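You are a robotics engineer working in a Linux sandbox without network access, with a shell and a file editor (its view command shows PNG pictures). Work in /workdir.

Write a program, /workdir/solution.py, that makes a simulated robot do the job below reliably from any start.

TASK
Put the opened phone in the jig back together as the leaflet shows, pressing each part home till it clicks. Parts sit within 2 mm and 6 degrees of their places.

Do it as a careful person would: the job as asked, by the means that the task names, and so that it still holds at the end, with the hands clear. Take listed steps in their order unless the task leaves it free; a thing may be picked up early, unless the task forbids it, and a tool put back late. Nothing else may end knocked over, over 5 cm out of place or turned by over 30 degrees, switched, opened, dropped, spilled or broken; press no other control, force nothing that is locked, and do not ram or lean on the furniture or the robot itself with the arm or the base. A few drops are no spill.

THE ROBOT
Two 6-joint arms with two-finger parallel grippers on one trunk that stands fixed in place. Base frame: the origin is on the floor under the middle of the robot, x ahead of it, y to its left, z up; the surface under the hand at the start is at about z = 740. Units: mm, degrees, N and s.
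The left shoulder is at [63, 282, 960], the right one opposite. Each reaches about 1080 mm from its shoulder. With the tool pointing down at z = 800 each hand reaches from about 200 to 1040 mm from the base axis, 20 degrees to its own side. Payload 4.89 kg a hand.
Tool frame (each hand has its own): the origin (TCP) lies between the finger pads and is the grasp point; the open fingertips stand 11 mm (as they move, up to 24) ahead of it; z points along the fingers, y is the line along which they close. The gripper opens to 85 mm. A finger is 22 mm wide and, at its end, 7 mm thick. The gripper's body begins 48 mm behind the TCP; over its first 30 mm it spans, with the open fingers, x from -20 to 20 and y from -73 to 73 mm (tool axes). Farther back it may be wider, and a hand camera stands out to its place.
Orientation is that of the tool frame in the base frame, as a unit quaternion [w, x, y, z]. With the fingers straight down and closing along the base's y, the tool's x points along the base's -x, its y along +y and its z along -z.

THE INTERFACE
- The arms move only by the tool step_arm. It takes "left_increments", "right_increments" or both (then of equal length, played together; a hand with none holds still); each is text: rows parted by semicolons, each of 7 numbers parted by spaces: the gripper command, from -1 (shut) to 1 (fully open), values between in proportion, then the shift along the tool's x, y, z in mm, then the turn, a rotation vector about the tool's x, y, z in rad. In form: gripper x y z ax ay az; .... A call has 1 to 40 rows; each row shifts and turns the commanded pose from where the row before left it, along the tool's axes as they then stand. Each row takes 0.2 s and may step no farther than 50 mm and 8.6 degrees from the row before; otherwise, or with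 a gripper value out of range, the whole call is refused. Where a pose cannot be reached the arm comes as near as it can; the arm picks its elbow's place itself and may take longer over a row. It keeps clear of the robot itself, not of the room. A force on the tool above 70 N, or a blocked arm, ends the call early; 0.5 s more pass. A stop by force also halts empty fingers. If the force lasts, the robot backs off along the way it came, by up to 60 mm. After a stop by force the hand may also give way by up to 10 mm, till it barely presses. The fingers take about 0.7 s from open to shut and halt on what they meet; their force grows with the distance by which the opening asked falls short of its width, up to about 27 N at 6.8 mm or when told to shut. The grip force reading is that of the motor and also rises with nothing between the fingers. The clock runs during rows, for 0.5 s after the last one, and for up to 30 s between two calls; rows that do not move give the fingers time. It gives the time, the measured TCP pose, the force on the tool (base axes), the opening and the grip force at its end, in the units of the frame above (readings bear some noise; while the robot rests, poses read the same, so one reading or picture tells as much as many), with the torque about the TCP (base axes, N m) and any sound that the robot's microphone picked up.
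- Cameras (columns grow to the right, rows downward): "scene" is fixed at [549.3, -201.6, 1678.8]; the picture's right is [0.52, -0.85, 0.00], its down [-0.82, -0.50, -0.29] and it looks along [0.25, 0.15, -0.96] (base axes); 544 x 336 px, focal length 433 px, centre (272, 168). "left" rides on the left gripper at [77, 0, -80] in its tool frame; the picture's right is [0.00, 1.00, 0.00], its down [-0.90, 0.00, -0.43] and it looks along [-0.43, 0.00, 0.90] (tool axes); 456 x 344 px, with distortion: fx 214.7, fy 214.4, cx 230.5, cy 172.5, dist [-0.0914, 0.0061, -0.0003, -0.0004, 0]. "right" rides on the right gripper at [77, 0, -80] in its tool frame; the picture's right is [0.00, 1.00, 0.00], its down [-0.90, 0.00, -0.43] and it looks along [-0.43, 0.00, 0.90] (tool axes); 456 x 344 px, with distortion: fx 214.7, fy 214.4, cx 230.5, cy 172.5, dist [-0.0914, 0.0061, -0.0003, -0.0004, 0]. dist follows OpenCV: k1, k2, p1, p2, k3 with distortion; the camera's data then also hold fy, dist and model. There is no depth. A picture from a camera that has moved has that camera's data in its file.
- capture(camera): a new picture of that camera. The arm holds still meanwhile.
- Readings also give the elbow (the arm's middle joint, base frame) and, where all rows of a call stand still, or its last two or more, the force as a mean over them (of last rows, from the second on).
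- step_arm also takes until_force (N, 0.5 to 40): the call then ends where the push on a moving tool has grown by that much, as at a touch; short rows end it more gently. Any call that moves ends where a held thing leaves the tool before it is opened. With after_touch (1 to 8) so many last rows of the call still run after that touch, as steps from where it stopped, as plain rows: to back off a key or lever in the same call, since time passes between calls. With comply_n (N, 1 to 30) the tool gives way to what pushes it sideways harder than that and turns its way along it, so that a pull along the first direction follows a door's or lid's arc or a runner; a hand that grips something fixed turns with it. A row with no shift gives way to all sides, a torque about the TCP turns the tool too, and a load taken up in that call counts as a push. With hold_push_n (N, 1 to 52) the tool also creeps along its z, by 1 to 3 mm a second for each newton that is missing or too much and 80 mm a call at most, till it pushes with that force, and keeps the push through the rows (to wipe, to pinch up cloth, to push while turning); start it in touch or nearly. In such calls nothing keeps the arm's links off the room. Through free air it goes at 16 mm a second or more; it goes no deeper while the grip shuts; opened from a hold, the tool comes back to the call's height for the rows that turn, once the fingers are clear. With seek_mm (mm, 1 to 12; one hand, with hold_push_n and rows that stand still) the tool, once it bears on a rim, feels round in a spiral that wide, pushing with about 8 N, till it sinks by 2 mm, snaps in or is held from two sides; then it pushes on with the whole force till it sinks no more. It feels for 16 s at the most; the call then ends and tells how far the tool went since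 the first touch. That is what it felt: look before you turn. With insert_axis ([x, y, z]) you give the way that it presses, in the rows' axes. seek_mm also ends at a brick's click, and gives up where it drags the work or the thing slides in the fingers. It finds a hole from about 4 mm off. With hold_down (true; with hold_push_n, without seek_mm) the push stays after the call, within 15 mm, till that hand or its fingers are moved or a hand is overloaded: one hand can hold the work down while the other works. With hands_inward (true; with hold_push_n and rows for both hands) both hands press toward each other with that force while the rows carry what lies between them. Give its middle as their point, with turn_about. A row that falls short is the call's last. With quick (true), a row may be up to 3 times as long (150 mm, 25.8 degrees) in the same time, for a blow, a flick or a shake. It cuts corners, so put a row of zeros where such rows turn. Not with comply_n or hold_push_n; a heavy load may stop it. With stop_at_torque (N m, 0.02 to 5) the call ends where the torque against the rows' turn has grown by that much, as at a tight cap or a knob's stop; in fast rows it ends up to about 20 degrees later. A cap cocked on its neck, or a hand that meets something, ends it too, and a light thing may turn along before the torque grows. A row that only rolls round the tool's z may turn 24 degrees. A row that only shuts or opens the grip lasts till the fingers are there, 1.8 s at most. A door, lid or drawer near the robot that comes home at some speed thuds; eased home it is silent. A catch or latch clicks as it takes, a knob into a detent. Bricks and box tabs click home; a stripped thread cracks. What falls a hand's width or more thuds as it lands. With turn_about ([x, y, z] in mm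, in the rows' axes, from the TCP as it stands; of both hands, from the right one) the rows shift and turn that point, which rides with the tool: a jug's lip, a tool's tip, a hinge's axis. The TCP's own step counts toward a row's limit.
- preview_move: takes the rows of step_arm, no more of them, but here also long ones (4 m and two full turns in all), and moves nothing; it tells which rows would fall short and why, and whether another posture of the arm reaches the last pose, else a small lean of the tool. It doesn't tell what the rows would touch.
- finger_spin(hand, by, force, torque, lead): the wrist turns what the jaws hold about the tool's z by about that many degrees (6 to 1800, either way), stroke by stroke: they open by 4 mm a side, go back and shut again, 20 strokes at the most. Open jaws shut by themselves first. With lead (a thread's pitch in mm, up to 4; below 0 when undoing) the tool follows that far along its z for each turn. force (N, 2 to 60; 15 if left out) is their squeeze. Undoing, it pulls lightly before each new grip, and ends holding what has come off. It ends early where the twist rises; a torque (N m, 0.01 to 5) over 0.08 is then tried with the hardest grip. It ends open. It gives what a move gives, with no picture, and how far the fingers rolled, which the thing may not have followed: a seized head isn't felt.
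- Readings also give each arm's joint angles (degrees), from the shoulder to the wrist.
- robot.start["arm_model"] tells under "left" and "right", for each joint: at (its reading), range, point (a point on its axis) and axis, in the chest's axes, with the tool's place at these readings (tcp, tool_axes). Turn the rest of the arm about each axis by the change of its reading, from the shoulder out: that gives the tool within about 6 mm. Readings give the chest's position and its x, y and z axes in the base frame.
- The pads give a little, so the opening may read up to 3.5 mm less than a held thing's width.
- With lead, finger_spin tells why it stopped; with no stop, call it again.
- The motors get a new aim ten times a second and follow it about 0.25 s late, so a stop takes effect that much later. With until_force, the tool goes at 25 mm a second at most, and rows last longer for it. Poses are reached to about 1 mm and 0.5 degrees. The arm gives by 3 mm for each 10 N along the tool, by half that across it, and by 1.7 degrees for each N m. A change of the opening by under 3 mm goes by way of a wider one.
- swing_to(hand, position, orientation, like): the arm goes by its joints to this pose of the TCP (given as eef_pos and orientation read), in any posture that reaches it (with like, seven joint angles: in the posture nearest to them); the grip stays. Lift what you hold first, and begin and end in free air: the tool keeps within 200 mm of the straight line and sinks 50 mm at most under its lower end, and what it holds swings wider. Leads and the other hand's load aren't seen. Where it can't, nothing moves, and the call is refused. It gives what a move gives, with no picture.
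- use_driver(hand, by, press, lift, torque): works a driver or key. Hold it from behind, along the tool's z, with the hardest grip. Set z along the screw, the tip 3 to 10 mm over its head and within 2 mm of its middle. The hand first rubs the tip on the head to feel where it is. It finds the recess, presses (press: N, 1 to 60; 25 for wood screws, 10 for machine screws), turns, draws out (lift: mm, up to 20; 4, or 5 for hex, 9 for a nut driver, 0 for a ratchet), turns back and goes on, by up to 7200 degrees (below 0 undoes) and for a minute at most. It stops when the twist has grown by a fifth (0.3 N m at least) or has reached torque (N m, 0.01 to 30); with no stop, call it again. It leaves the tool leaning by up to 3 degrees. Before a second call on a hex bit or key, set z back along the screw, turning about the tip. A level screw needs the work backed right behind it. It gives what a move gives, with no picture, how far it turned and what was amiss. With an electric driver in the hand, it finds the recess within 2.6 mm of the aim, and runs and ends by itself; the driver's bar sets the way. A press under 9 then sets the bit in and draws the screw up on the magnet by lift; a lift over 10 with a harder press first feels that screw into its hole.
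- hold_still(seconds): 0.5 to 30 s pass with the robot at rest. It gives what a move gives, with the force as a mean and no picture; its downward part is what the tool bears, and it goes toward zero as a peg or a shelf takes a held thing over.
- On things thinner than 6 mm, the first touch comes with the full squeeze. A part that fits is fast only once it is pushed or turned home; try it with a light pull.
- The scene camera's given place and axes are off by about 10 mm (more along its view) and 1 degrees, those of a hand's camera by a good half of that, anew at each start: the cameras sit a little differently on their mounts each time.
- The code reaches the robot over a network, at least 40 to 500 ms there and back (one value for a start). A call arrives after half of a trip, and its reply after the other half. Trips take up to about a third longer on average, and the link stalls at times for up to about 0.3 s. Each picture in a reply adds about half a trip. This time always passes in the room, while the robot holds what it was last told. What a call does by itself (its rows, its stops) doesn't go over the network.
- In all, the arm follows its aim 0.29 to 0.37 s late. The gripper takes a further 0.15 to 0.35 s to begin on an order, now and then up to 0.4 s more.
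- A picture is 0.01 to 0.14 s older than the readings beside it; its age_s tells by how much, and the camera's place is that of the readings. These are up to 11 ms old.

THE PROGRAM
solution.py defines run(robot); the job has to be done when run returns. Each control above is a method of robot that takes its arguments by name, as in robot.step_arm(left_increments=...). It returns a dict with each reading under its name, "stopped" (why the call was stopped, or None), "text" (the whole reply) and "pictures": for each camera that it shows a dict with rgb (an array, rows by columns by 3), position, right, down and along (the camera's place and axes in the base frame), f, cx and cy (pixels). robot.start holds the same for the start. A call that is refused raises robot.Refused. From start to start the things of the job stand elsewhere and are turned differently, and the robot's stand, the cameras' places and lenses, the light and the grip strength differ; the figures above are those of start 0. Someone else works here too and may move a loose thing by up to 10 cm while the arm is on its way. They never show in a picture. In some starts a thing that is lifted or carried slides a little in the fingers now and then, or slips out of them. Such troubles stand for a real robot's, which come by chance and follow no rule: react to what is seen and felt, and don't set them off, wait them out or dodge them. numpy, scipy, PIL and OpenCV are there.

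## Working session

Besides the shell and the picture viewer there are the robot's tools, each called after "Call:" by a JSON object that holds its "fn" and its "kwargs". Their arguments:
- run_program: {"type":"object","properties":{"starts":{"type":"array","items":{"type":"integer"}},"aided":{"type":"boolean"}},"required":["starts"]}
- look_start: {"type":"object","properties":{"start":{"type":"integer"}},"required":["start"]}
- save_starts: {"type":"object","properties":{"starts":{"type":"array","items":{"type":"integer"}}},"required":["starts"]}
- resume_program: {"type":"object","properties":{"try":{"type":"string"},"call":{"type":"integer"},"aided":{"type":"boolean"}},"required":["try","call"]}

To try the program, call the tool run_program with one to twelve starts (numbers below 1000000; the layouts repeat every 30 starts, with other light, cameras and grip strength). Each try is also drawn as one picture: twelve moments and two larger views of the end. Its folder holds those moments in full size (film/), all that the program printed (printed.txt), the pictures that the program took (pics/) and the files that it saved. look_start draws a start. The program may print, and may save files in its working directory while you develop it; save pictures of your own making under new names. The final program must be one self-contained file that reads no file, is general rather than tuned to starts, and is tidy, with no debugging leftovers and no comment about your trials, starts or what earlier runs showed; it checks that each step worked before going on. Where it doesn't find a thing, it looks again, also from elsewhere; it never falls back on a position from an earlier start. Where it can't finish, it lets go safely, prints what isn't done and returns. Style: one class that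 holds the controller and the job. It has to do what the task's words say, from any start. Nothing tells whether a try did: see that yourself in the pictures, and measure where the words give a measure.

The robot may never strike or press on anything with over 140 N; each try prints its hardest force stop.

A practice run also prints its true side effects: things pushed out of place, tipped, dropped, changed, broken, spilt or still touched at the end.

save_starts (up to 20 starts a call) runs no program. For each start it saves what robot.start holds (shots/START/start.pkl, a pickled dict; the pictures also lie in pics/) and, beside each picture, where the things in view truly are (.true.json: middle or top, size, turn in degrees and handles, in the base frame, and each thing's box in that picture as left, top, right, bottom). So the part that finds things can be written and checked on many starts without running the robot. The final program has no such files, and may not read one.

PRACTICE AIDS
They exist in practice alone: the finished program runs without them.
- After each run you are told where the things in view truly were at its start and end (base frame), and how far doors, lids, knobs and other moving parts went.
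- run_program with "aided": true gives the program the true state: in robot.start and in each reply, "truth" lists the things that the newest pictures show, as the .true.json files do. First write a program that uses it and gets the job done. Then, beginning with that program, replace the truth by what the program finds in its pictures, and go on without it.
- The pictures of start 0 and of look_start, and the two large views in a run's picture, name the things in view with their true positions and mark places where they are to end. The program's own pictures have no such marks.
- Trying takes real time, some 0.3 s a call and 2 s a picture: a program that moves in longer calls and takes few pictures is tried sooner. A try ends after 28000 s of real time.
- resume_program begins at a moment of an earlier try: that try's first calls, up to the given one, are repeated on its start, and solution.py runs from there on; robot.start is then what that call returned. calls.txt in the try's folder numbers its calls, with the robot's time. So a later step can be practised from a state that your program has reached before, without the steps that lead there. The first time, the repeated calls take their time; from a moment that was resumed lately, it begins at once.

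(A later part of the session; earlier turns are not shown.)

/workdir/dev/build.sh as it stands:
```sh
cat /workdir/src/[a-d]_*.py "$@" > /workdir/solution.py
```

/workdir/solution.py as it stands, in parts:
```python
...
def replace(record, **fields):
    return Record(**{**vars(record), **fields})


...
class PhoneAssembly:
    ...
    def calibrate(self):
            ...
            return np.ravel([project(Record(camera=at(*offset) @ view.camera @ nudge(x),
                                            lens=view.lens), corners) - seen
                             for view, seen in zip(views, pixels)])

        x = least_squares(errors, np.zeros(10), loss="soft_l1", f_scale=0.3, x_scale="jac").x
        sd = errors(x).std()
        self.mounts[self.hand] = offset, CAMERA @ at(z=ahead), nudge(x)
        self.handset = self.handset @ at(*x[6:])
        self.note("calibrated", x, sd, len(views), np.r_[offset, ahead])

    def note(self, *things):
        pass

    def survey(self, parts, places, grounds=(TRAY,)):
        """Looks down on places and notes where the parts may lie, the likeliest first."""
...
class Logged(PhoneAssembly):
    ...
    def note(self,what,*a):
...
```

Call:
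{"fn": "run_program", "kwargs": {"starts": [60,61,62,63,64,65,66,67,68,69,70,71], "aided": true}}

```text
start 60: the program ran to its end; ended at 1204 s after 733 calls; force stops 0; side effects: none; picture: runs/038_start60/film.png
truly, at the start (base frame, mm): green port board middle [933.0, -166.0, 755.0], turned -43.0 degrees; blue main board middle [592.0, 90.0, 754.0], turned 43.0 degrees; large shield can middle [615.0, 16.0, 753.0], turned -47.0 degrees; small shield can middle [659.0, 60.0, 753.0], turned -47.0 degrees; large camera middle [711.0, 195.0, 755.0], turned -47.0 degrees; sim card middle [991.0, -108.0, 753.0], turned -43.0 degrees; grey camera cover middle [659.0, 154.0, 752.0], turned -47.0 degrees; black loudspeaker middle [890.0, -125.0, 753.0], turned -43.0 degrees; orange-tipped battery middle [855.0, -206.0, 756.0], turned 137.0 degrees; teal back cover middle [840.0, 30.0, 758.0], turned -36.0 degrees; blue parts rest middle [653.0, 111.0, 746.0], turned -47.0 degrees; open handset middle [742.0, -49.0, 754.0], turned -45.0 degrees; blue parts rest middle [840.0, 30.0, 749.0], turned -36.0 degrees
truly, at the end (base frame, mm): blue main board middle [738.0, -45.0, 754.0], turned -45.0 degrees; large shield can middle [737.0, -22.0, 755.0], turned -45.0 degrees; small shield can middle [698.0, -30.0, 755.0], turned -45.0 degrees; large camera middle [710.0, -17.0, 756.0], turned -135.0 degrees; grey camera cover middle [705.0, -13.0, 757.0], turned -45.0 degrees; black loudspeaker middle [783.0, -90.0, 757.0], turned -45.0 degrees; orange-tipped battery middle [751.0, -69.0, 756.0], turned -45.0 degrees; teal back cover middle [742.0, -49.0, 758.0], turned -45.0 degrees
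                                                                                                                                                                                                                                                                                                                                                                                                                                                                                                                                                                                                                                                                                                                                                                                                                                                                                                                                                                                                                                                                                                                                                                                                                                                                                                                                                                                                                                                                                                                                                                                                                                                                                                                                                                                                                                                                                                                                                                                                                                                                                                                                                                                                                                                                                                                                                                                                                                                                                                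                                                                                                end

start 61: the program ran to its end; ended at 1148 s after 797 calls; force stops 0; side effects: none; picture: runs/038_start61/film.png
truly, at the start (base frame, mm): earpiece middle [620.0, 113.0, 755.0], turned -28.0 degrees; small camera middle [642.0, 162.0, 755.0], turned -28.0 degrees; green port board middle [899.0, -220.0, 755.0], turned -44.0 degrees; blue main board middle [517.0, 57.0, 754.0], turned 62.0 degrees; large shield can middle [564.0, -5.0, 753.0], turned -28.0 degrees; small shield can middle [591.0, 51.0, 753.0], turned -28.0 degrees; large camera middle [594.0, 196.0, 755.0], turned -28.0 degrees; sim card middle [958.0, -163.0, 753.0], turned -44.0 degrees; grey camera cover middle [558.0, 140.0, 752.0], turned -28.0 degrees; black loudspeaker middle [856.0, -178.0, 753.0], turned -44.0 degrees; orange-tipped battery middle [819.0, -259.0, 756.0], turned 136.0 degrees; teal back cover middle [847.0, 16.0, 758.0], turned -44.0 degrees; blue parts rest middle [567.0, 97.0, 746.0], turned -28.0 degrees; open handset middle [742.0, -50.0, 754.0], turned -45.0 degrees; phone leaflet middle [988.0, 137.0, 873.0], turned -48.0 degrees
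truly, at the end (base frame, mm): earpiece middle [700.0, -6.0, 755.0], turned -45.0 degrees; small camera middle [712.0, 6.0, 755.0], turned 46.0 degrees; green port board middle [778.0, -96.0, 755.0], turned -46.0 degrees; blue main board middle [739.0, -45.0, 754.0], turned -45.0 degrees; large shield can middle [738.0, -22.0, 755.0], turned -44.0 degrees; small shield can middle [698.0, -30.0, 755.0], turned -44.0 degrees; large camera middle [711.0, -18.0, 756.0], turned 45.0 degrees; sim card middle [716.0, -44.0, 755.0], turned -46.0 degrees; grey camera cover middle [706.0, -13.0, 757.0], turned -45.0 degrees; black loudspeaker middle [784.0, -90.0, 757.0], turned -45.0 degrees; teal back cover middle [743.0, -49.0, 758.0], turned -45.0 degrees
                                                                                                                                                                                                                                                                                                                                                                                                                                                                                                                                                                                                                                                                                                                                                                                                                                                                                                                                                                                                                                                                                                                                                                                                                                                                                                                                                                                                                                                                                                                                                                                                                                                                                                   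                                                                                                                                                                                                                                                                                                                                                                                                                                                                                                                                                                                                                                                                                                                                                                                                                                                                                             end

start 62: the program ran to its end; ended at 1337 s after 818 calls; force stops 0; side effects: none; picture: runs/038_start62/film.png
truly, at the start (base frame, mm): earpiece middle [615.0, 88.0, 755.0], turned -67.0 degrees; green port board middle [943.0, -195.0, 755.0], turned -42.0 degrees; blue main board middle [501.0, 111.0, 754.0], turned 23.0 degrees; large shield can middle [497.0, 33.0, 753.0], turned -67.0 degrees; small shield can middle [553.0, 59.0, 753.0], turned -67.0 degrees; large camera middle [648.0, 169.0, 755.0], turned -67.0 degrees; sim card middle [1000.0, -135.0, 753.0], turned -42.0 degrees; grey camera cover middle [585.0, 149.0, 752.0], turned -67.0 degrees; black loudspeaker middle [899.0, -154.0, 753.0], turned -42.0 degrees; orange-tipped battery middle [866.0, -236.0, 756.0], turned 138.0 degrees; teal back cover middle [855.0, 4.0, 758.0], turned -52.0 degrees; phone leaflet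 middle [955.0, 166.0, 873.0], turned -42.0 degrees; blue parts rest middle [565.0, 110.0, 746.0], turned -67.0 degrees; open handset middle [742.0, -50.0, 754.0], turned -45.0 degrees; blue parts rest middle [855.0, 4.0, 749.0], turned -52.0 degrees
truly, at the end (base frame, mm): earpiece middle [700.0, -6.0, 755.0], turned -45.0 degrees; green port board middle [778.0, -96.0, 755.0], turned -46.0 degrees; blue main board middle [739.0, -46.0, 754.0], turned -46.0 degrees; large shield can middle [738.0, -22.0, 755.0], turned -46.0 degrees; small shield can middle [698.0, -30.0, 755.0], turned -45.0 degrees; large camera middle [711.0, -17.0, 756.0], turned -135.0 degrees; sim card middle [716.0, -44.0, 755.0], turned -45.0 degrees; grey camera cover middle [706.0, -13.0, 757.0], turned -45.0 degrees; black loudspeaker middle [783.0, -90.0, 757.0], turned -45.0 degrees; orange-tipped battery middle [751.0, -69.0, 756.0], turned -45.0 degrees; teal back cover middle [743.0, -49.0, 758.0], turned -45.0 degrees
                                                                                                                                                                                                                                                                                                                                                                                                                                                                                                                                                                                                                                                                                                                                                                                                                                                                                                                                                                                                                                                                                                                                                                                                                                                                                                                                                                                                                          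                                                                                                                                                                                                                                                                                                                                                                                                                                                                                                                                                                                                                                                                                                                                                                                                                                                                                                                                                                                                                                                                                                                                                                      end

start 63: the program ran to its end; ended at 1283 s after 818 calls; force stops 0; side effects: none; picture: runs/038_start63/film.png
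truly, at the start (base frame, mm): earpiece middle [640.0, 119.0, 755.0], turned -38.0 degrees; small camera middle [669.0, 164.0, 755.0], turned -38.0 degrees; green port board middle [907.0, -208.0, 755.0], turned -32.0 degrees; blue main board middle [528.0, 83.0, 754.0], turned 52.0 degrees; large shield can middle [563.0, 14.0, 753.0], turned -38.0 degrees; small shield can middle [599.0, 64.0, 753.0], turned -38.0 degrees; large camera middle [629.0, 206.0, 755.0], turned -38.0 degrees; sim card middle [952.0, -140.0, 753.0], turned -32.0 degrees; grey camera cover middle [583.0, 158.0, 752.0], turned -38.0 degrees; black loudspeaker middle [856.0, -176.0, 753.0], turned -32.0 degrees; orange-tipped battery middle [837.0, -263.0, 756.0], turned 148.0 degrees; teal back cover middle [789.0, 63.0, 758.0], turned -38.0 degrees; blue parts rest middle [882.0, -191.0, 746.0], turned -32.0 degrees; open handset middle [742.0, -50.0, 754.0], turned -45.0 degrees; blue parts rest middle [585.0, 114.0, 746.0], turned -38.0 degrees; charger board middle [967.0, -313.0, 757.0], turned -45.0 degrees
truly, at the end (base frame, mm): earpiece middle [699.0, -7.0, 755.0], turned -43.0 degrees; green port board middle [778.0, -96.0, 755.0], turned -46.0 degrees; blue main board middle [738.0, -46.0, 754.0], turned -45.0 degrees; large shield can middle [738.0, -22.0, 755.0], turned -46.0 degrees; small shield can middle [698.0, -31.0, 755.0], turned -45.0 degrees; large camera middle [711.0, -18.0, 756.0], turned 45.0 degrees; sim card middle [716.0, -44.0, 755.0], turned -45.0 degrees; grey camera cover middle [706.0, -13.0, 757.0], turned -44.0 degrees; black loudspeaker middle [784.0, -90.0, 757.0], turned -45.0 degrees; orange-tipped battery middle [751.0, -69.0, 756.0],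 turned -45.0 degrees; teal back cover middle [743.0, -50.0, 758.0], turned -45.0 degrees
                                                                                                                                                                                                                                                                                                                                                                                                                                                                                                                                                                                                                                                                                                                                                                                                                                                                                                                                                                                                                                                                                                                                                                                                                                                                                                                                                                                                                                                                                                                                                                                                                                                                                                                                                                                                                                                                                                                                                                                                                                                                                                                                                                                                                                                                                                                                                                                                      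                                                                                                                                                                                          end

start 64: the program ran to its end; ended at 1081 s after 696 calls; force stops 0; side effects: none; picture: runs/038_start64/film.png
truly, at the start (base frame, mm): earpiece middle [650.0, 111.0, 755.0], turned -60.0 degrees; green port board middle [942.0, -193.0, 755.0], turned -53.0 degrees; blue main board middle [533.0, 119.0, 754.0], turned 30.0 degrees; large shield can middle [540.0, 42.0, 753.0], turned -60.0 degrees; small shield can middle [592.0, 75.0, 753.0], turned -60.0 degrees; large camera middle [672.0, 196.0, 755.0], turned -60.0 degrees; sim card middle [1009.0, -145.0, 753.0], turned -53.0 degrees; grey camera cover middle [612.0, 168.0, 752.0], turned -60.0 degrees; black loudspeaker middle [906.0, -145.0, 753.0], turned -53.0 degrees; orange-tipped battery middle [857.0, -218.0, 756.0], turned 127.0 degrees; teal back cover middle [830.0, 51.0, 758.0], turned -41.0 degrees; blue parts rest middle [597.0, 126.0, 746.0], turned -60.0 degrees; open handset middle [742.0, -50.0, 754.0], turned -45.0 degrees; blue parts rest middle [830.0, 51.0, 749.0], turned -41.0 degrees; blue parts rest middle [925.0, -167.0, 746.0], turned -53.0 degrees
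truly, at the end (base frame, mm): earpiece middle [699.0, -6.0, 755.0], turned -47.0 degrees; green port board middle [777.0, -96.0, 755.0], turned -46.0 degrees; blue main board middle [738.0, -46.0, 754.0], turned -45.0 degrees; large shield can middle [737.0, -22.0, 755.0], turned -45.0 degrees; small shield can middle [697.0, -31.0, 755.0], turned -45.0 degrees; large camera middle [710.0, -18.0, 756.0], turned -134.0 degrees; sim card middle [716.0, -44.0, 755.0], turned -44.0 degrees; grey camera cover middle [705.0, -13.0, 757.0], turned -45.0 degrees; black loudspeaker middle [783.0, -91.0, 757.0], turned -45.0 degrees; orange-tipped battery middle [751.0, -69.0, 756.0], turned -45.0 degrees; teal back cover middle [742.0, -50.0, 758.0], turned -45.0 degrees
                                                                                                                                                                                                                                                                                                                                                                                                                                                                                                                                                                                                                                                                                                                                                                                                                                                                                                                                                                                                                                                                                                                                                                                                                                                                                                                                                                                                                                                                                                                                                                                                                                                                                     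                                                                                                                                                                                                                                                                                                                                                                                                                                                                                                                                                                                                                                                                                                                                                                                                                                                                                                           end

start 65: the program ran to its end; ended at 1782 s after 941 calls; force stops 0; side effects: none; picture: runs/038_start65/film.png
truly, at the start (base frame, mm): earpiece middle [597.0, 72.0, 755.0], turned -29.0 degrees; green port board middle [901.0, -211.0, 755.0], turned -49.0 degrees; blue main board middle [493.0, 19.0, 754.0], turned 61.0 degrees; large shield can middle [538.0, -44.0, 753.0], turned -29.0 degrees; small shield can middle [566.0, 12.0, 753.0], turned -29.0 degrees; large camera middle [573.0, 156.0, 755.0], turned -29.0 degrees; sim card middle [964.0, -159.0, 753.0], turned -49.0 degrees; grey camera cover middle [536.0, 101.0, 752.0], turned -29.0 degrees; black loudspeaker middle [861.0, -165.0, 753.0], turned -49.0 degrees; orange-tipped battery middle [818.0, -242.0, 756.0], turned 131.0 degrees; teal back cover middle [858.0, 39.0, 758.0], turned -43.0 degrees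; blue parts rest middle [544.0, 58.0, 746.0], turned -29.0 degrees; open handset middle [742.0, -50.0, 754.0], turned -45.0 degrees; blue parts rest middle [882.0, -187.0, 746.0], turned -49.0 degrees
truly, at the end (base frame, mm): green port board middle [777.0, -96.0, 755.0], turned -46.0 degrees; blue main board middle [738.0, -46.0, 754.0], turned -45.0 degrees; large shield can middle [737.0, -22.0, 755.0], turned -44.0 degrees; large camera middle [711.0, -18.0, 756.0], turned 45.0 degrees; sim card middle [716.0, -44.0, 755.0], turned -46.0 degrees; grey camera cover middle [706.0, -13.0, 757.0], turned -45.0 degrees; black loudspeaker middle [783.0, -91.0, 757.0], turned -47.0 degrees; orange-tipped battery middle [751.0, -69.0, 756.0], turned -45.0 degrees; teal back cover middle [742.0, -50.0, 758.0], turned -45.0 degrees
                                                                                                                                                                                                                                                                                                                                                                                                                                                                                                                                                                                                                                                                                                                                                                                                                                                                                                                                                                                                                                                                                                                                                                                                                                                                                                                                                                                                                                                                                                                                                                                                              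                                                                                                                                                                                                                                                                                                                                                                                                                                                                                                                                                                                                                                                                                                                                                                                                                                                                                                                                                                                  end

start 66: the program ran to its end; ended at 1393 s after 852 calls; force stops 0; side effects: none; picture: runs/038_start66/film.png
truly, at the start (base frame, mm): green port board middle [874.0, -212.0, 755.0], turned -46.0 degrees; blue main board middle [540.0, 91.0, 754.0], turned 47.0 degrees; large shield can middle [569.0, 19.0, 753.0], turned -43.0 degrees; small shield can middle [610.0, 66.0, 753.0], turned -43.0 degrees; large camera middle [651.0, 205.0, 755.0], turned -43.0 degrees; sim card middle [934.0, -156.0, 753.0], turned -46.0 degrees; grey camera cover middle [602.0, 160.0, 752.0], turned -43.0 degrees; black loudspeaker middle [832.0, -169.0, 753.0], turned -46.0 degrees; orange-tipped battery middle [793.0, -248.0, 756.0], turned 134.0 degrees; teal back cover middle [815.0, 35.0, 758.0], turned -42.0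 degrees; blue parts rest middle [599.0, 116.0, 746.0], turned -43.0 degrees; open handset middle [742.0, -50.0, 754.0], turned -45.0 degrees; blue parts rest middle [815.0, 35.0, 749.0], turned -42.0 degrees
truly, at the end (base frame, mm): green port board middle [777.0, -96.0, 755.0], turned -44.0 degrees; blue main board middle [739.0, -45.0, 754.0], turned -44.0 degrees; large shield can middle [737.0, -21.0, 755.0], turned -44.0 degrees; small shield can middle [698.0, -30.0, 755.0], turned -45.0 degrees; large camera middle [711.0, -18.0, 756.0], turned 46.0 degrees; sim card middle [716.0, -44.0, 755.0], turned -44.0 degrees; grey camera cover middle [706.0, -13.0, 757.0], turned -45.0 degrees; black loudspeaker middle [783.0, -90.0, 757.0], turned -45.0 degrees; orange-tipped battery middle [751.0, -69.0, 756.0], turned -45.0 degrees; teal back cover middle [742.0, -49.0, 758.0], turned -45.0 degrees
                                                                                                                                                                                                                                                                                                                                                                                                                                                                                                                                                                                                                                                                                                                                                                                                                                                                                                                                                                                                                                                                                                                                                                                                                                                                                                                                                                                                                                                                                                                                  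                                                                                                                                                                                                                                                                                                                                                                                                                                                                                                                                                                                                                                                                                                                                                                                                                                                                                                                                                                                                                                                              end

start 67: the program ran to its end; ended at 1198 s after 846 calls; force stops 0; side effects: none; picture: runs/038_start67/film.png
truly, at the start (base frame, mm): earpiece middle [625.0, 100.0, 755.0], turned -43.0 degrees; green port board middle [946.0, -189.0, 755.0], turned -45.0 degrees; blue main board middle [511.0, 74.0, 754.0], turned 47.0 degrees; large shield can middle [539.0, 2.0, 753.0], turned -43.0 degrees; small shield can middle [580.0, 49.0, 753.0], turned -43.0 degrees; large camera middle [622.0, 187.0, 755.0], turned -43.0 degrees; sim card middle [1005.0, -133.0, 753.0], turned -45.0 degrees; grey camera cover middle [573.0, 143.0, 752.0], turned -43.0 degrees; black loudspeaker middle [904.0, -147.0, 753.0], turned -45.0 degrees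; orange-tipped battery middle [867.0, -227.0, 756.0], turned 135.0 degrees; teal back cover middle [864.0, 14.0, 758.0], turned -50.0 degrees; open handset middle [742.0, -50.0, 754.0], turned -45.0 degrees; blue parts rest middle [570.0, 99.0, 746.0], turned -43.0 degrees
truly, at the end (base frame, mm): earpiece middle [699.0, -6.0, 755.0], turned -45.0 degrees; green port board middle [777.0, -96.0, 755.0], turned -44.0 degrees; blue main board middle [738.0, -46.0, 754.0], turned -45.0 degrees; large shield can middle [737.0, -22.0, 755.0], turned -45.0 degrees; small shield can middle [698.0, -30.0, 755.0], turned -45.0 degrees; large camera middle [710.0, -18.0, 756.0], turned 45.0 degrees; sim card middle [716.0, -44.0, 755.0], turned -45.0 degrees; grey camera cover middle [705.0, -13.0, 757.0], turned -45.0 degrees; black loudspeaker middle [783.0, -90.0, 757.0], turned -45.0 degrees; orange-tipped battery middle [751.0, -69.0, 756.0], turned -45.0 degrees; teal back cover middle [742.0, -50.0, 759.0], turned -46.0 degrees
                                                                                                                                                                                                                                                                                                                                                                                                                                                                                                                                                                                                                                                                                                                                                                                                                                                                                                                                                                                                                                                                                                                                                                                                                                                                                                                                                                                                    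                                                                                                                                                                                                                                                                                                                                                                                                                                                                                                                                                                                                                                                                                                                                                                                                                                                                                                                                                                                                                                                                                                                                                                                            end

start 68: the program ran to its end; ended at 1349 s after 760 calls; force stops 0; side effects: none; picture: runs/038_start68/film.png
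truly, at the start (base frame, mm): earpiece middle [623.0, 74.0, 755.0], turned -70.0 degrees; green port board middle [918.0, -191.0, 755.0], turned -55.0 degrees; blue main board middle [510.0, 103.0, 754.0], turned 20.0 degrees; large shield can middle [502.0, 26.0, 753.0], turned -70.0 degrees; small shield can middle [560.0, 49.0, 753.0], turned -70.0 degrees; large camera middle [660.0, 154.0, 755.0], turned -70.0 degrees; sim card middle [986.0, -145.0, 753.0], turned -55.0 degrees; grey camera cover middle [596.0, 137.0, 752.0], turned -70.0 degrees; black loudspeaker middle [883.0, -141.0, 753.0], turned -55.0 degrees; orange-tipped battery middle [832.0, -213.0, 756.0], turned 125.0 degrees; teal back cover middle [811.0, 37.0, 758.0], turned -37.0 degrees; blue parts rest middle [574.0, 99.0, 746.0], turned -70.0 degrees; phone leaflet middle [907.0, 231.0, 873.0], turned -48.0 degrees; open handset middle [742.0, -50.0, 754.0], turned -45.0 degrees; blue parts rest middle [811.0, 37.0, 749.0], turned -37.0 degrees; blue parts rest middle [902.0, -165.0, 746.0], turned -55.0 degrees
truly, at the end (base frame, mm): earpiece middle [699.0, -6.0, 755.0], turned -45.0 degrees; green port board middle [777.0, -95.0, 755.0], turned -46.0 degrees; blue main board middle [738.0, -46.0, 754.0], turned -46.0 degrees; large shield can middle [738.0, -22.0, 755.0], turned -45.0 degrees; small shield can middle [698.0, -30.0, 755.0], turned -45.0 degrees; large camera middle [711.0, -17.0, 756.0], turned -136.0 degrees; sim card middle [716.0, -44.0, 755.0], turned -45.0 degrees; grey camera cover middle [706.0, -12.0, 757.0], turned -46.0 degrees; black loudspeaker middle [783.0, -90.0, 757.0], turned -45.0 degrees; orange-tipped battery middle [751.0, -69.0, 756.0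], turned -45.0 degrees; teal back cover middle [742.0, -49.0, 758.0], turned -45.0 degrees
                                                                                                                                                                                                                                                                                                                                                                                                                                                                                                                                                                                                                                                                                                                                                                                                                                                                                                                                                                                                                                                                                                                                                                                                                                                                                                                                                                                                                                                                                                                                                                                                                                                                                                                                                                                                                                                                                                                                                                                                                                                                                                                                                                                                                                                                                                                                                                                                    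                                                                                                                                                                                            end

start 69: the program ran to its end; ended at 1375 s after 790 calls; force stops 0; side effects: none; picture: runs/038_start69/film.png
truly, at the start (base frame, mm): earpiece middle [667.0, 116.0, 755.0], turned -63.0 degrees; small camera middle [713.0, 145.0, 755.0], turned -63.0 degrees; green port board middle [901.0, -227.0, 755.0], turned -33.0 degrees; blue main board middle [551.0, 131.0, 754.0], turned 27.0 degrees; large shield can middle [553.0, 53.0, 753.0], turned -63.0 degrees; small shield can middle [607.0, 84.0, 753.0], turned -63.0 degrees; large camera middle [694.0, 200.0, 755.0], turned -63.0 degrees; sim card middle [947.0, -159.0, 753.0], turned -33.0 degrees; grey camera cover middle [632.0, 175.0, 752.0], turned -63.0 degrees; black loudspeaker middle [851.0, -194.0, 753.0], turned -33.0 degrees; orange-tipped battery middle [831.0, -280.0, 756.0], turned 147.0 degrees; teal back cover middle [831.0, 28.0, 758.0], turned -45.0 degrees; open handset middle [742.0, -50.0, 754.0], turned -45.0 degrees; blue parts rest middle [877.0, -209.0, 746.0], turned -33.0 degrees; blue parts rest middle [615.0, 135.0, 746.0], turned -63.0 degrees; charger board middle [967.0, -313.0, 757.0], turned -45.0 degrees
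truly, at the end (base frame, mm): green port board middle [778.0, -96.0, 755.0], turned -45.0 degrees; blue main board middle [739.0, -46.0, 754.0], turned -45.0 degrees; large shield can middle [738.0, -22.0, 755.0], turned -44.0 degrees; small shield can middle [698.0, -31.0, 755.0], turned -45.0 degrees; large camera middle [711.0, -18.0, 756.0], turned -134.0 degrees; sim card middle [716.0, -45.0, 755.0], turned -44.0 degrees; grey camera cover middle [706.0, -13.0, 757.0], turned -45.0 degrees; black loudspeaker middle [784.0, -91.0, 757.0], turned -44.0 degrees; orange-tipped battery middle [752.0, -69.0, 756.0], turned -45.0 degrees; teal back cover middle [743.0, -50.0, 758.0], turned -45.0 degrees
                                                                                                                                                                                                                                                                                                                                                                                                                                                                                                                                                                                                                                                                                                                                                                                                                                                                                                                                                                                                                                                                                                                                                                                                                                                                                                                                                                                                                                                                                                                                                                                                                                                                                                                                                 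                                                                                                                                                                                                                                                                                                                                                                                                                                                                                                                                                                                                                                                                                                                                                                                                                                               end

start 70: the program ran to its end; ended at 1454 s after 935 calls; force stops 0; side effects: none; picture: runs/038_start70/film.png
truly, at the start (base frame, mm): earpiece middle [675.0, 93.0, 755.0], turned -34.0 degrees; small camera middle [701.0, 140.0, 755.0], turned -34.0 degrees; green port board middle [867.0, -219.0, 755.0], turned -57.0 degrees; blue main board middle [566.0, 50.0, 754.0], turned 56.0 degrees; large shield can middle [605.0, -17.0, 753.0], turned -34.0 degrees; small shield can middle [638.0, 35.0, 753.0], turned -34.0 degrees; large camera middle [658.0, 179.0, 755.0], turned -34.0 degrees; sim card middle [937.0, -176.0, 753.0], turned -57.0 degrees; grey camera cover middle [616.0, 127.0, 752.0], turned -34.0 degrees; black loudspeaker middle [834.0, -168.0, 753.0], turned -57.0 degrees; orange-tipped battery middle [780.0, -238.0, 756.0], turned 123.0 degrees; teal back cover middle [834.0, 42.0, 758.0], turned -45.0 degrees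; blue parts rest middle [620.0, 84.0, 746.0], turned -34.0 degrees; phone leaflet middle [940.0, 179.0, 873.0], turned -49.0 degrees; blue parts rest middle [834.0, 42.0, 749.0], turned -45.0 degrees; open handset middle [742.0, -50.0, 754.0], turned -45.0 degrees
truly, at the end (base frame, mm): earpiece middle [699.0, -7.0, 755.0], turned -45.0 degrees; small camera middle [712.0, 5.0, 755.0], turned -45.0 degrees; green port board middle [777.0, -96.0, 755.0], turned -45.0 degrees; blue main board middle [738.0, -46.0, 754.0], turned -45.0 degrees; large shield can middle [737.0, -22.0, 755.0], turned -44.0 degrees; small shield can middle [698.0, -31.0, 755.0], turned -45.0 degrees; large camera middle [710.0, -18.0, 756.0], turned 45.0 degrees; sim card middle [716.0, -45.0, 755.0], turned -43.0 degrees; grey camera cover middle [705.0, -13.0, 757.0], turned -45.0 degrees; black loudspeaker middle [783.0, -91.0, 757.0], turned -46.0 degrees; orange-tipped battery middle [751.0, -69.0, 756.0], turned -45.0 degrees; teal back cover middle [742.0, -50.0, 758.0], turned -46.0 degrees
                                                                                                                                                                                                                                                                                                                                                                                                                                                                                                                                                                                                                                                                                                                                                                                                                                                                                                                                                                                                                                                                                                                                                                                                                                                                                                                                              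                                                                                                                                                                                                                                                                                                                                                                                                                                                                                                                                                                                                                                                                                                                                                                                                                                                                                                                                                                                                                                                                                                                                                                                                                                                  end

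start 71: the program ran to its end; ended at 1478 s after 922 calls; force stops 0; side effects: none; picture: runs/038_start71/film.png
truly, at the start (base frame, mm): earpiece middle [623.0, 21.0, 755.0], turned -38.0 degrees; small camera middle [653.0, 66.0, 755.0], turned -38.0 degrees; green port board middle [902.0, -230.0, 755.0], turned -56.0 degrees; blue main board middle [512.0, -14.0, 754.0], turned 52.0 degrees; large shield can middle [547.0, -84.0, 753.0], turned -38.0 degrees; small shield can middle [583.0, -34.0, 753.0], turned -38.0 degrees; large camera middle [612.0, 108.0, 755.0], turned -38.0 degrees; sim card middle [972.0, -186.0, 753.0], turned -56.0 degrees; grey camera cover middle [567.0, 60.0, 752.0], turned -38.0 degrees; black loudspeaker middle [869.0, -180.0, 753.0], turned -56.0 degrees; orange-tipped battery middle [816.0, -251.0, 756.0], turned 124.0 degrees; teal back cover middle [789.0, 52.0, 758.0], turned -46.0 degrees; blue parts rest middle [887.0, -204.0, 746.0], turned -56.0 degrees; open handset middle [742.0, -50.0, 754.0], turned -45.0 degrees; blue parts rest middle [569.0, 16.0, 746.0], turned -38.0 degrees; charger board middle [967.0, -313.0, 757.0], turned -45.0 degrees
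truly, at the end (base frame, mm): earpiece middle [699.0, -6.0, 755.0], turned -46.0 degrees; green port board middle [777.0, -96.0, 755.0], turned -45.0 degrees; blue main board middle [738.0, -46.0, 754.0], turned -45.0 degrees; large shield can middle [737.0, -22.0, 755.0], turned -44.0 degrees; small shield can middle [698.0, -31.0, 755.0], turned -44.0 degrees; large camera middle [710.0, -18.0, 756.0], turned 46.0 degrees; sim card middle [716.0, -44.0, 755.0], turned -45.0 degrees; grey camera cover middle [705.0, -13.0, 757.0], turned -46.0 degrees; black loudspeaker middle [783.0, -90.0, 757.0], turned -45.0 degrees; orange-tipped battery middle [751.0, -69.0, 756.0], turned -45.0 degrees; teal back cover middle [742.0, -50.0, 758.0], turned -45.0 degrees
                                                                                                                                                                                                                                                                                                                                                                                                                                                                                                                                                                                                                                                                                                                                                                                                                                                                                                                                                                                                                                                                                                                                                                                                                                                                                                                                                                                                                                                                                                                                                                                                                                                                                       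                                                                                                                                                                                                                                                                                                                                                                                                                                                                                                                                                                                                                                                                                                                                                                                                                                                                                                         end
```

```bash
cd /workdir; python3 dev/sum3.py 038 | grep -v '^  [0-9]* *$' | grep -v '^  [0-9]* mG([^)]*)c\?EG>i\*Pi ok$' | cut -c1-330; grep -v '^ *$' runs/038_start67/printed.txt | cut -c1-150 | sed -n '/== back cover/,$p' | grep -v "changed\|^      true" | tail -40
```

```text
small camera
  70 mGSTOPPED(-76,87,11 t0 z-13)ecEG>i*Pi ok
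earpiece
port board
coin motor
main board
  60 mG | (-164,-135,87 t0 z-13)EG>i*Pi ok
  61 mG | (-46,-20,31 t0 z4)EG>i*Pi ok
  62 mG | (-200,-195,68 t0 z-13)EG>i*Pi ok
  63 mG | (-198,-177,96 t0 z-13)EG>i*Pi ok
  64 mG | (-212,-130,77 t4 z-13)EG>i*Pi ok
  65 mG | (-77,-109,60 t0 z-13)EG>i*Pi ok
  66 mG | (-129,-118,63 t0 z-13)ecEG>i*Pi ok
  67 mG | (-236,-108,92 t22 z-13)ecEG>i*Pi ok
  68 mG | (-264,-70,65 t0 z0)eed/EG>i*Pi ok
  69 mG | (-203,-129,72 t3 z-13)EG>i*Pi ok
  70 mG | (-79,-111,67 t4 z-13)EG>i*Pi ok
  71 mG | (-162,-150,96 t0 z0)ecede//EGSTOPPED(-12,-51,6 t20 z-13)EG>i*Pi ok
small can
large can
  61 .(t0 z-2)emG>i*Pi ok
large camera
sim card
camera cover
  60 mG | (-62,7,-1 t4 z1)EG>i*Pi ok
  61 mG | (-138,-4,19 t0 z-13)ecEG>i*Pi ok
  62 mG | (-220,23,-22 t0 z-8)ecEG>i*Pi ok
  63 mG | (-243,31,5 t15 z-8)ecEG>i*Pi ok
  64 mG | (-142,30,-13 t0 z-13)EG>i*Pi ok
  65 mG | (-121,-14,11 t0 z-13)ecEG>i*Pi ok
  66 mG | (-192,35,3 t14 z-9)ecEG>i*Pi ok
  67 mG | (-119,9,1 t0 z-13)ecEG>i*Pi ok
  68 mG | (-193,21,-25 t0 z-8)ecEG>i*Pi ok
  69 mG | (-219,72,-19 t15 z-8)ecEG>i*Pi ok
  70 mG | (-112,18,3 t9 z-13)ecEG>i*Pi ok
  71 mG | (-97,-17,3 t24 z-14)ecEG>i*Pi ok
loudspeaker
  60 mG | (66,18,-1 t3 z1)EG>i*Pi ok
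  61 mG | (166,-10,1 t0 z-2)eed/EG>i*Pi ok
  62 mG | (162,28,9 t0 z-8)EG>i*Pi ok
  63 mG | (98,-7,1 t0 z-13)ecEG>i*Pi ok
  64 mG | (133,31,-8 t0 z-13)EG>i*Pi ok
  65 mG | (91,-4,-23 t27 z-15)ecEG>i*Pi ok
  66 mG | (107,-4,-180 t164 z-13)eceDGturned(t0 z-13)EG>i*Pi ok
  67 mG | (108,30,8 t0 z-13)EG>i*Pi ok
  68 mG | (58,-1,0 t0 z3)Ei*Pi ok
  69 mG | (139,-23,20 t8 z-13)EG>i*Pi ok
  70 mG | (139,-16,-12 t29 z-8)eeDSTOPPEDGxeDGturnedeed/EG>i*Pi ok
  71 mG | (127,-3,166 t180 z-13)eceDGturned(t0 z-13)EG>i*Pi ok
battery
  60 mG | (134,-24,-178 t0 z-8)EG>i*Pi ok
  62 mG | (216,-43,-177 t0 z0)eed/EG>i*Pi ok
  65 mG | (175,-77,176 t0 z0)ecEG>iPPPSiPPPSEGSTOPPEDx(20,-7,180 t0 z4)EG>i*Pi ok
  66 mG | (147,-86,176 t14 z-8)eccEG>i*Pi ok
  67 mG | (178,-30,179 t11 z-8)ecEG>i*Pi ok
  69 mG | (126,-53,-170 t6 z-13)EG>i*Pi ok
  71 mG | (149,-68,169 t0 z-8)eccEG>i*Pi ok
back cover
  60 mG | (7,101,5 t23 z-13)EG>i*Pi ok
  61 mG | (1,11,-0 t3 z2)EG>i*Pi ok
  62 mG | (6,24,-3 t4 z1)EG>i*Pi ok
  63 mG | (-28,62,6 t0 z6)ecEGSTOPPED(0,0,-0 t0 z4)EG>i*Pi ok
  64 mG | (-7,123,4 t0 z3)EG>i*Pi ok
  65 mG | (17,113,2 t20 z-13)EG>i*Pi ok
  66 mG | (-7,92,3 t5 z0)EG>i*Pi ok
  67 mG | (36,111,-8 t26 z-13)ecEGSTOPPED(19,60,3 t12 z-8)EG>i*Pi ok
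  68 mG | (-10,98,8 t0 z3)EG>i*Pi ok
  69 mG | (4,77,-1 t8 z-3)EG>i*Pi ok
  70 mG | (0,94,-0 t18 z-13)EBxEBxESTIREG>i*Pi ok
  71 mG | (-20,57,-1 t0 z6)EG>i*Pi ok
0 of 156
== back cover t 1052.2 v 182
  measured m0.62 q0.90 tilt 0 g2 [ 40.36 131.14   6.24  -4.99] true [0.25 0.13 0.26] tilt 0 z [3. 8.]
  gripped right 68 yaw 130 lean 0 [ 0.04  0.21 -0.23] op 67.8 16.9 true [-0.43 -0.24  0.41] tilt 0 z [3. 8.]
  DROP 0
  LOST at [ 14.88  55.83  38.07 174.85] 64.5 0.2
  examined m0.75 L-0.03 tilt 5 [   2.18   11.82    1.05 -179.69] true [-34.37 -98.91 172.1 ] tilt 26 z [-13.  24.]
  examined m1.28 L0.90 tilt 25 [ 36.05 110.84   6.15  -8.21] true [ 0.37  0.04 -0.24] tilt 26 z [-13.  24.]
  gripped right 68 yaw -53 lean 20 [ 0.25 -0.13  1.43] op 67.9 16.6 true [-0.27 -0.49 -0.66] tilt 26 z [-13.  23.]
   STOPPED stopped in row 2 (right hand): the held thing left the tool; the commanded pose is now the measured one
  LOST at [14.38 40.13 40.27 -7.92] 64.1 0.0
  examined m1.41 L0.86 tilt 11 [19.1  60.24  3.06  2.97] true [-0.08 -0.26  0.46] tilt 12 z [-8. 12.]
  gripped right 68 yaw -42 lean 20 [ 2.04  0.27 -0.18] op 68.0 16.5 true [ 0.58  0.05 -0.07] tilt 12 z [-8. 12.]
  over [0.48 0.33 6.75 0.14] low 10.1 op 68.0/16.1 true [ 0.44 -0.28 -0.88] tilt 1 z [10. 16.]
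  releasing [ 0.21 -0.08  1.55 -0.34] low 4.9 op 68.0/16.4 f [-0.1, -0.4, -0.4]
  inspected m0.66 q0.90 [-0.27  0.05 -1.14] true [ 0.21  0.76 -0.73] tilt 0 z [4. 9.]
   HEARD ['snap'] t 1190.3
  pressed [-0.63 -0.8 ] low 7.5 op 0.0/23.3 f [-0.1, 0.1, -0.7]
  inspected m0.66 q0.99 [-0.24 -0.07 -1.09] true [ 0.22 -0.66 -0.73] tilt 0 z [3. 8.]
  done back cover True
                                                                                                                                                      
```

```bash
cd /workdir; cat > dev/clean.py <<'EOF'
import re,glob
t=''.join(open(f).read() for f in sorted(glob.glob('/workdir/src/[a-d]_*.py')))
t=t.replace('''    def note(self, *things):
        pass

''','')
t=''.join(l for l in t.splitlines(True) if 'self.note(' not in l and not l.strip().startswith('sd = '))
open('/workdir/solution.py','w').write(t)
compile(t,'s','exec')
for i,l in enumerate(t.splitlines()):
    if len(l)>100 or l!=l.rstrip(): print(i+1,len(l),l)
print(len(t.splitlines()),'lines')
EOF
python3 dev/clean.py; python3 -m pyflakes solution.py 2>&1 | head; python3 -m pycodestyle --max-line-length=100 solution.py 2>&1 | head; grep -n "patch\b" solution.py | grep "\.patch\|patch="; grep -n -B3 "^# -----" solution.py
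```

```text
151 101         (box(x - 0.5, x + 0.5, -20, -7), 0.2, (25, 58, 62), None) for x in (52.6, 54.9, 57.1, 59.4)],
348 102     steps = [np.arange(-(reach // pixel), reach // pixel + 1) * pixel for reach in (reach_x, reach_y)]
412 101             cv2.GaussianBlur(mask * 1.0, (0, 0), softness)[..., None] + 1e-6) for softness in (1, 5))
790 103         """Where the bench has changed most since a part lay on its rest; near its last place first."""
1015 103         passing = frame(self.way_round(part, self.pose())[:3, 3] + (0, 0, TRAVEL), self.pose()[:3, :3])
1241 lines
python3.13: No module named pyflakes
python3.13: No module named pycodestyle
233:                  wall=rows[:, 9], weight=rows[:, 10], patch=rows[:, 11])
17-inv, norm = np.linalg.inv, np.linalg.norm
18-
19-
20:# ---------------------------------------------------------------- geometry
--
87-    return np.c_[x + r * np.cos(a), y + r * np.sin(a)]
88-
89-
90:# ---------------------------------------------------------------- what the things look like
--
152-}
153-
154-
155:# ---------------------------------------------------------------- measuring in pictures
--
435-    return cv2.GaussianBlur((edges + 0.01) / (sum(seen) + 0.05), (0, 0), 2)
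436-
437-
438:# ---------------------------------------------------------------- how each part is handled
```

```bash
cd /workdir && python3 dev/clean.py && wc -l solution.py src/*.py && cat src/a_geo.py src/b_draw.py
```

```text
151 101         (box(x - 0.5, x + 0.5, -20, -7), 0.2, (25, 58, 62), None) for x in (52.6, 54.9, 57.1, 59.4)],
348 102     steps = [np.arange(-(reach // pixel), reach // pixel + 1) * pixel for reach in (reach_x, reach_y)]
412 101             cv2.GaussianBlur(mask * 1.0, (0, 0), softness)[..., None] + 1e-6) for softness in (1, 5))
790 103         """Where the bench has changed most since a part lay on its rest; near its last place first."""
1015 103         passing = frame(self.way_round(part, self.pose())[:3, 3] + (0, 0, TRAVEL), self.pose()[:3, :3])
1241 lines
  1241 solution.py
    89 src/a_geo.py
    65 src/b_draw.py
   283 src/c_vis.py
   828 src/d_job.py
  2506 total
"""Puts the opened phone in the jig back together, in the order of its leaflet.

Units are mm, degrees and N. Poses are 4 x 4 matrices. A thing's frame lies in its top face,
z up; in the assembled phone all frames are parallel, x toward the port end. A hand's frame is
its tool frame turned so that z points up the fingers and x away from the hand's camera.
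"""
from itertools import product
from types import SimpleNamespace as Record

import cv2
import numpy as np
from scipy.fft import fft2, ifft2, irfft2, next_fast_len, rfft2
from scipy.ndimage import gaussian_filter1d, map_coordinates
from scipy.optimize import least_squares
from scipy.spatial.transform import Rotation

inv, norm = np.linalg.inv, np.linalg.norm


# ---------------------------------------------------------------- geometry

def frame(position=(0, 0, 0), axes=np.eye(3)):
    pose = np.eye(4)
    pose[:3, :3], pose[:3, 3] = axes, position
    return pose


def at(x=0, y=0, z=0, yaw=0, lean=0):
    """A pose turned about z, then leant so that its -z swings toward its +x."""
    return frame((x, y, z), Rotation.from_euler("ZY", (yaw, -lean), degrees=True).as_matrix())


def nudge(vector):
    """The pose of a shift and a rotation vector."""
    return frame(vector[:3], Rotation.from_rotvec(vector[3:6]).as_matrix())


def difference(a, b):
    """The shift and rotation vector, in a's axes, that lead from a to b."""
    step = inv(a) @ b
    return np.r_[step[:3, 3], Rotation.from_matrix(step[:3, :3]).as_rotvec()]


def carry(pose, points):
    return np.asarray(points, float) @ pose[:3, :3].T + pose[:3, 3]


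def yaw_of(pose):
    return np.degrees(np.arctan2(-pose[0, 1], pose[1, 1]))


def slope_of(pose):
    """The sine of a pose's tilt."""
    return norm(pose[:2, 2])


def wrap(angle, period=360):
    return (angle + period / 2) % period - period / 2


def crossing(starts, ends):
    """The point nearest to lines, each given by two of its points."""
    rays = [(b - a) / norm(b - a) for a, b in zip(starts, ends)]
    across = [np.eye(3) - np.outer(ray, ray) for ray in rays]
    return np.linalg.solve(sum(across), sum(m @ a for m, a in zip(across, starts)))


def box(x0, x1, y0, y1, radii=(0, 0, 0, 0)):
    """Counter-clockwise outline of a rectangle; the radii run from the (x1, y1) corner on."""
    points = []
    corners = ((x1, y1, 1, 1), (x0, y1, -1, 1), (x0, y0, -1, -1), (x1, y0, 1, -1))
    for quarter, ((x, y, sx, sy), r) in enumerate(zip(corners, radii)):
        for a in np.radians(np.linspace(0, 90, 7 if r else 1) + 90 * quarter):
            points.append((x + r * (np.cos(a) - sx), y + r * (np.sin(a) - sy)))
    return np.array(points)


def rim_of(outline):
    """Points in space at even steps round an outline."""
    closed = np.insert(np.vstack([outline, outline[:1]]), 2, 0, 1)
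    run = np.r_[0, np.cumsum(norm(np.diff(closed, axis=0), axis=1))]
    return np.transpose([np.interp(np.arange(0, run[-1], 1.5), run, axis) for axis in closed.T])


def disc(x, y, r):
    a = np.linspace(0, 2 * np.pi, 24, endpoint=False)
    return np.c_[x + r * np.cos(a), y + r * np.sin(a)]


# ---------------------------------------------------------------- what the things look like

# A drawing lists patches, later ones on top: outline, height, colour (None for an opening) and
# the height of the wall under its edge (None where the edge is not one to measure).
TRAY, MAT, JIG = (88, 130, 162), (112, 145, 122), (98, 102, 110)
BLACK, DARK, STEEL, GOLD = (30, 32, 33), (44, 47, 47), (150, 160, 157), (188, 165, 105)
BOARD, PLATE, ORANGE = (50, 78, 102), (150, 150, 162), (172, 95, 45)

HANDSET = [(box(*clamp), 0, ORANGE, 3) for clamp in (
    (-58, -37.8, 33, 42), (37.8, 58, 33, 42), (-58, -37.8, -42, -33), (37.8, 58, -42, -33),
    (-77.9, -69, -20, 20), (69, 77.9, -20, 20))] + [
    (box(-70.5, 70.5, -34.5, 34.5, (9, 9, 9, 9)), 2.8, BLACK, None),
    (box(-53, 46.2, -29, 29), 0, PLATE, None),
    (box(-39, -18.2, -7.05, 11.5), 0, (115, 92, 52), 0),
    (box(2.55, 6.55, -23.3, 4.6), 0, (78, 82, 78), 0),
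    (box(28.55, 32.55, -23.3, 4.6), 0, (78, 82, 78), 0)]


def can(x, y):
    holes = [(disc(i * x / 2, j * y / 2, 0.55), 0, DARK, 0) for i in (-1, 1) for j in (-1, 1)]
    return [(box(-x, x, -y, y), 0, STEEL, 2.4)] + holes


DRAWINGS = {
    "small camera": [(box(-4, 4, -4, 4), 0, (35, 37, 39), 3.5),
                     (disc(0, 0, 1.7), 0.4, (60, 63, 80), 0)],
    "earpiece": [(box(-3, 3, -7, 7), 0, STEEL, 3), (box(-1.5, 1.5, -5, 5), 0, BLACK, 0)],
    "port board": [(box(-7, 7, -19, 19), 0, (64, 98, 56), 1.1),
                   (disc(0, -10, 3.5), 0.2, (160, 135, 65), 0),
                   (box(2, 7, 5.5, 12.5), 2.2, STEEL, None)],
    "coin motor": [(disc(0, 0, 5), 0, (135, 115, 62), 3), (disc(0, 0, 2.5), 0.2, BLACK, 0)],
    "main board": [
        (np.array([(47.5, 28), (-47.5, 28), (-47.5, -28), (-3.3, -28), (-3.3, 17.6),
                   (47.5, 17.6)]), 0, BOARD, 1.1),
        (box(-26.4, -8.2, 8.8, 23), 1.3, (170, 178, 178), 1.3),
        (box(-25.3, -9.3, 9.9, 21.9), 1.3, DARK, 0),
        (box(-44.1, -34.9, -21.8, -14.6), 1.3, (170, 178, 178), 1.3),
        (box(-43, -36, -20.7, -15.7), 1.3, DARK, 0),
        (box(-29.5, -4.3, -24.5, -6.3), 1.4, STEEL, 1.4),
        (box(-28.4, -5.4, -23.4, -7.4), 1.2, DARK, 0),
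        (box(-42.4, -36.4, -2, 2), 0.1, GOLD, 0),
        (box(38.8, 44.4, 20, 25.6), 0.9, DARK, 1)] + [
        (box(x - 1.3, x + 1.3, y - 0.7, y + 0.7), 0.5, GOLD, 0)
        for x in (-22.2, -17.7, -13.2) for y in (-17.4, -13.4)],
    "small can": can(6.5, 5.5),
    "large can": can(11, 9),
    "sim card": [(np.array([(11, 7.5), (-11, 7.5), (-11, -7.5), (7.5, -7.5), (11, -4)]),
                  0, (162, 60, 54), 1),
                 (box(-9, 9, 2.05, 5.25), 0.2, (205, 203, 197), 0)],
    "large camera": [(box(-5.5, 5.5, -5.5, 5.5), 0, STEEL, 3.6),
                     (disc(0, 0, 4.1), 0.2, DARK, 0), (disc(0, 0, 2.2), 0.4, (58, 61, 88), 0)],
    "camera cover": [(box(-15, 15, -30.7, 30.7, (0, 6, 6, 0)), 0, (100, 105, 107), 2),
                     (box(0.3, 13.3, -6.5, 6.5), 0, None, -1)] + [
        (box(-11, 9, y - 0.8, y + 0.8), 0.1, GOLD, 0) for y in (-23.2, -18.2, 22.8)],
    "loudspeaker": [(box(-9, 9, -30.7, 30.7, (6, 0, 0, 6)), 0, DARK, 2),
                    (box(-5.5, 5.5, -22, -5), 0.2, STEEL, 0),
                    (box(-4.9, -2.2, 12, 18), 0.2, (170, 118, 52), 0)],
    "battery": [(box(-26, 26, -22, 22), 0, (165, 170, 162), 5),
                (box(-26, -19, -22, 22), 0, ORANGE, 5)],
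    "back cover": [(box(-70, 70, -34, 34, (9, 9, 9, 9)), 0, (50, 113, 120), 4),
                   (disc(-45, 0, 6.8), 0.4, STEEL, 0), (disc(-45, 0, 5.2), 0.6, DARK, 0)] + [
        (box(x - 0.5, x + 0.5, -20, -7), 0.2, (25, 58, 62), None) for x in (52.6, 54.9, 57.1, 59.4)],
}
```

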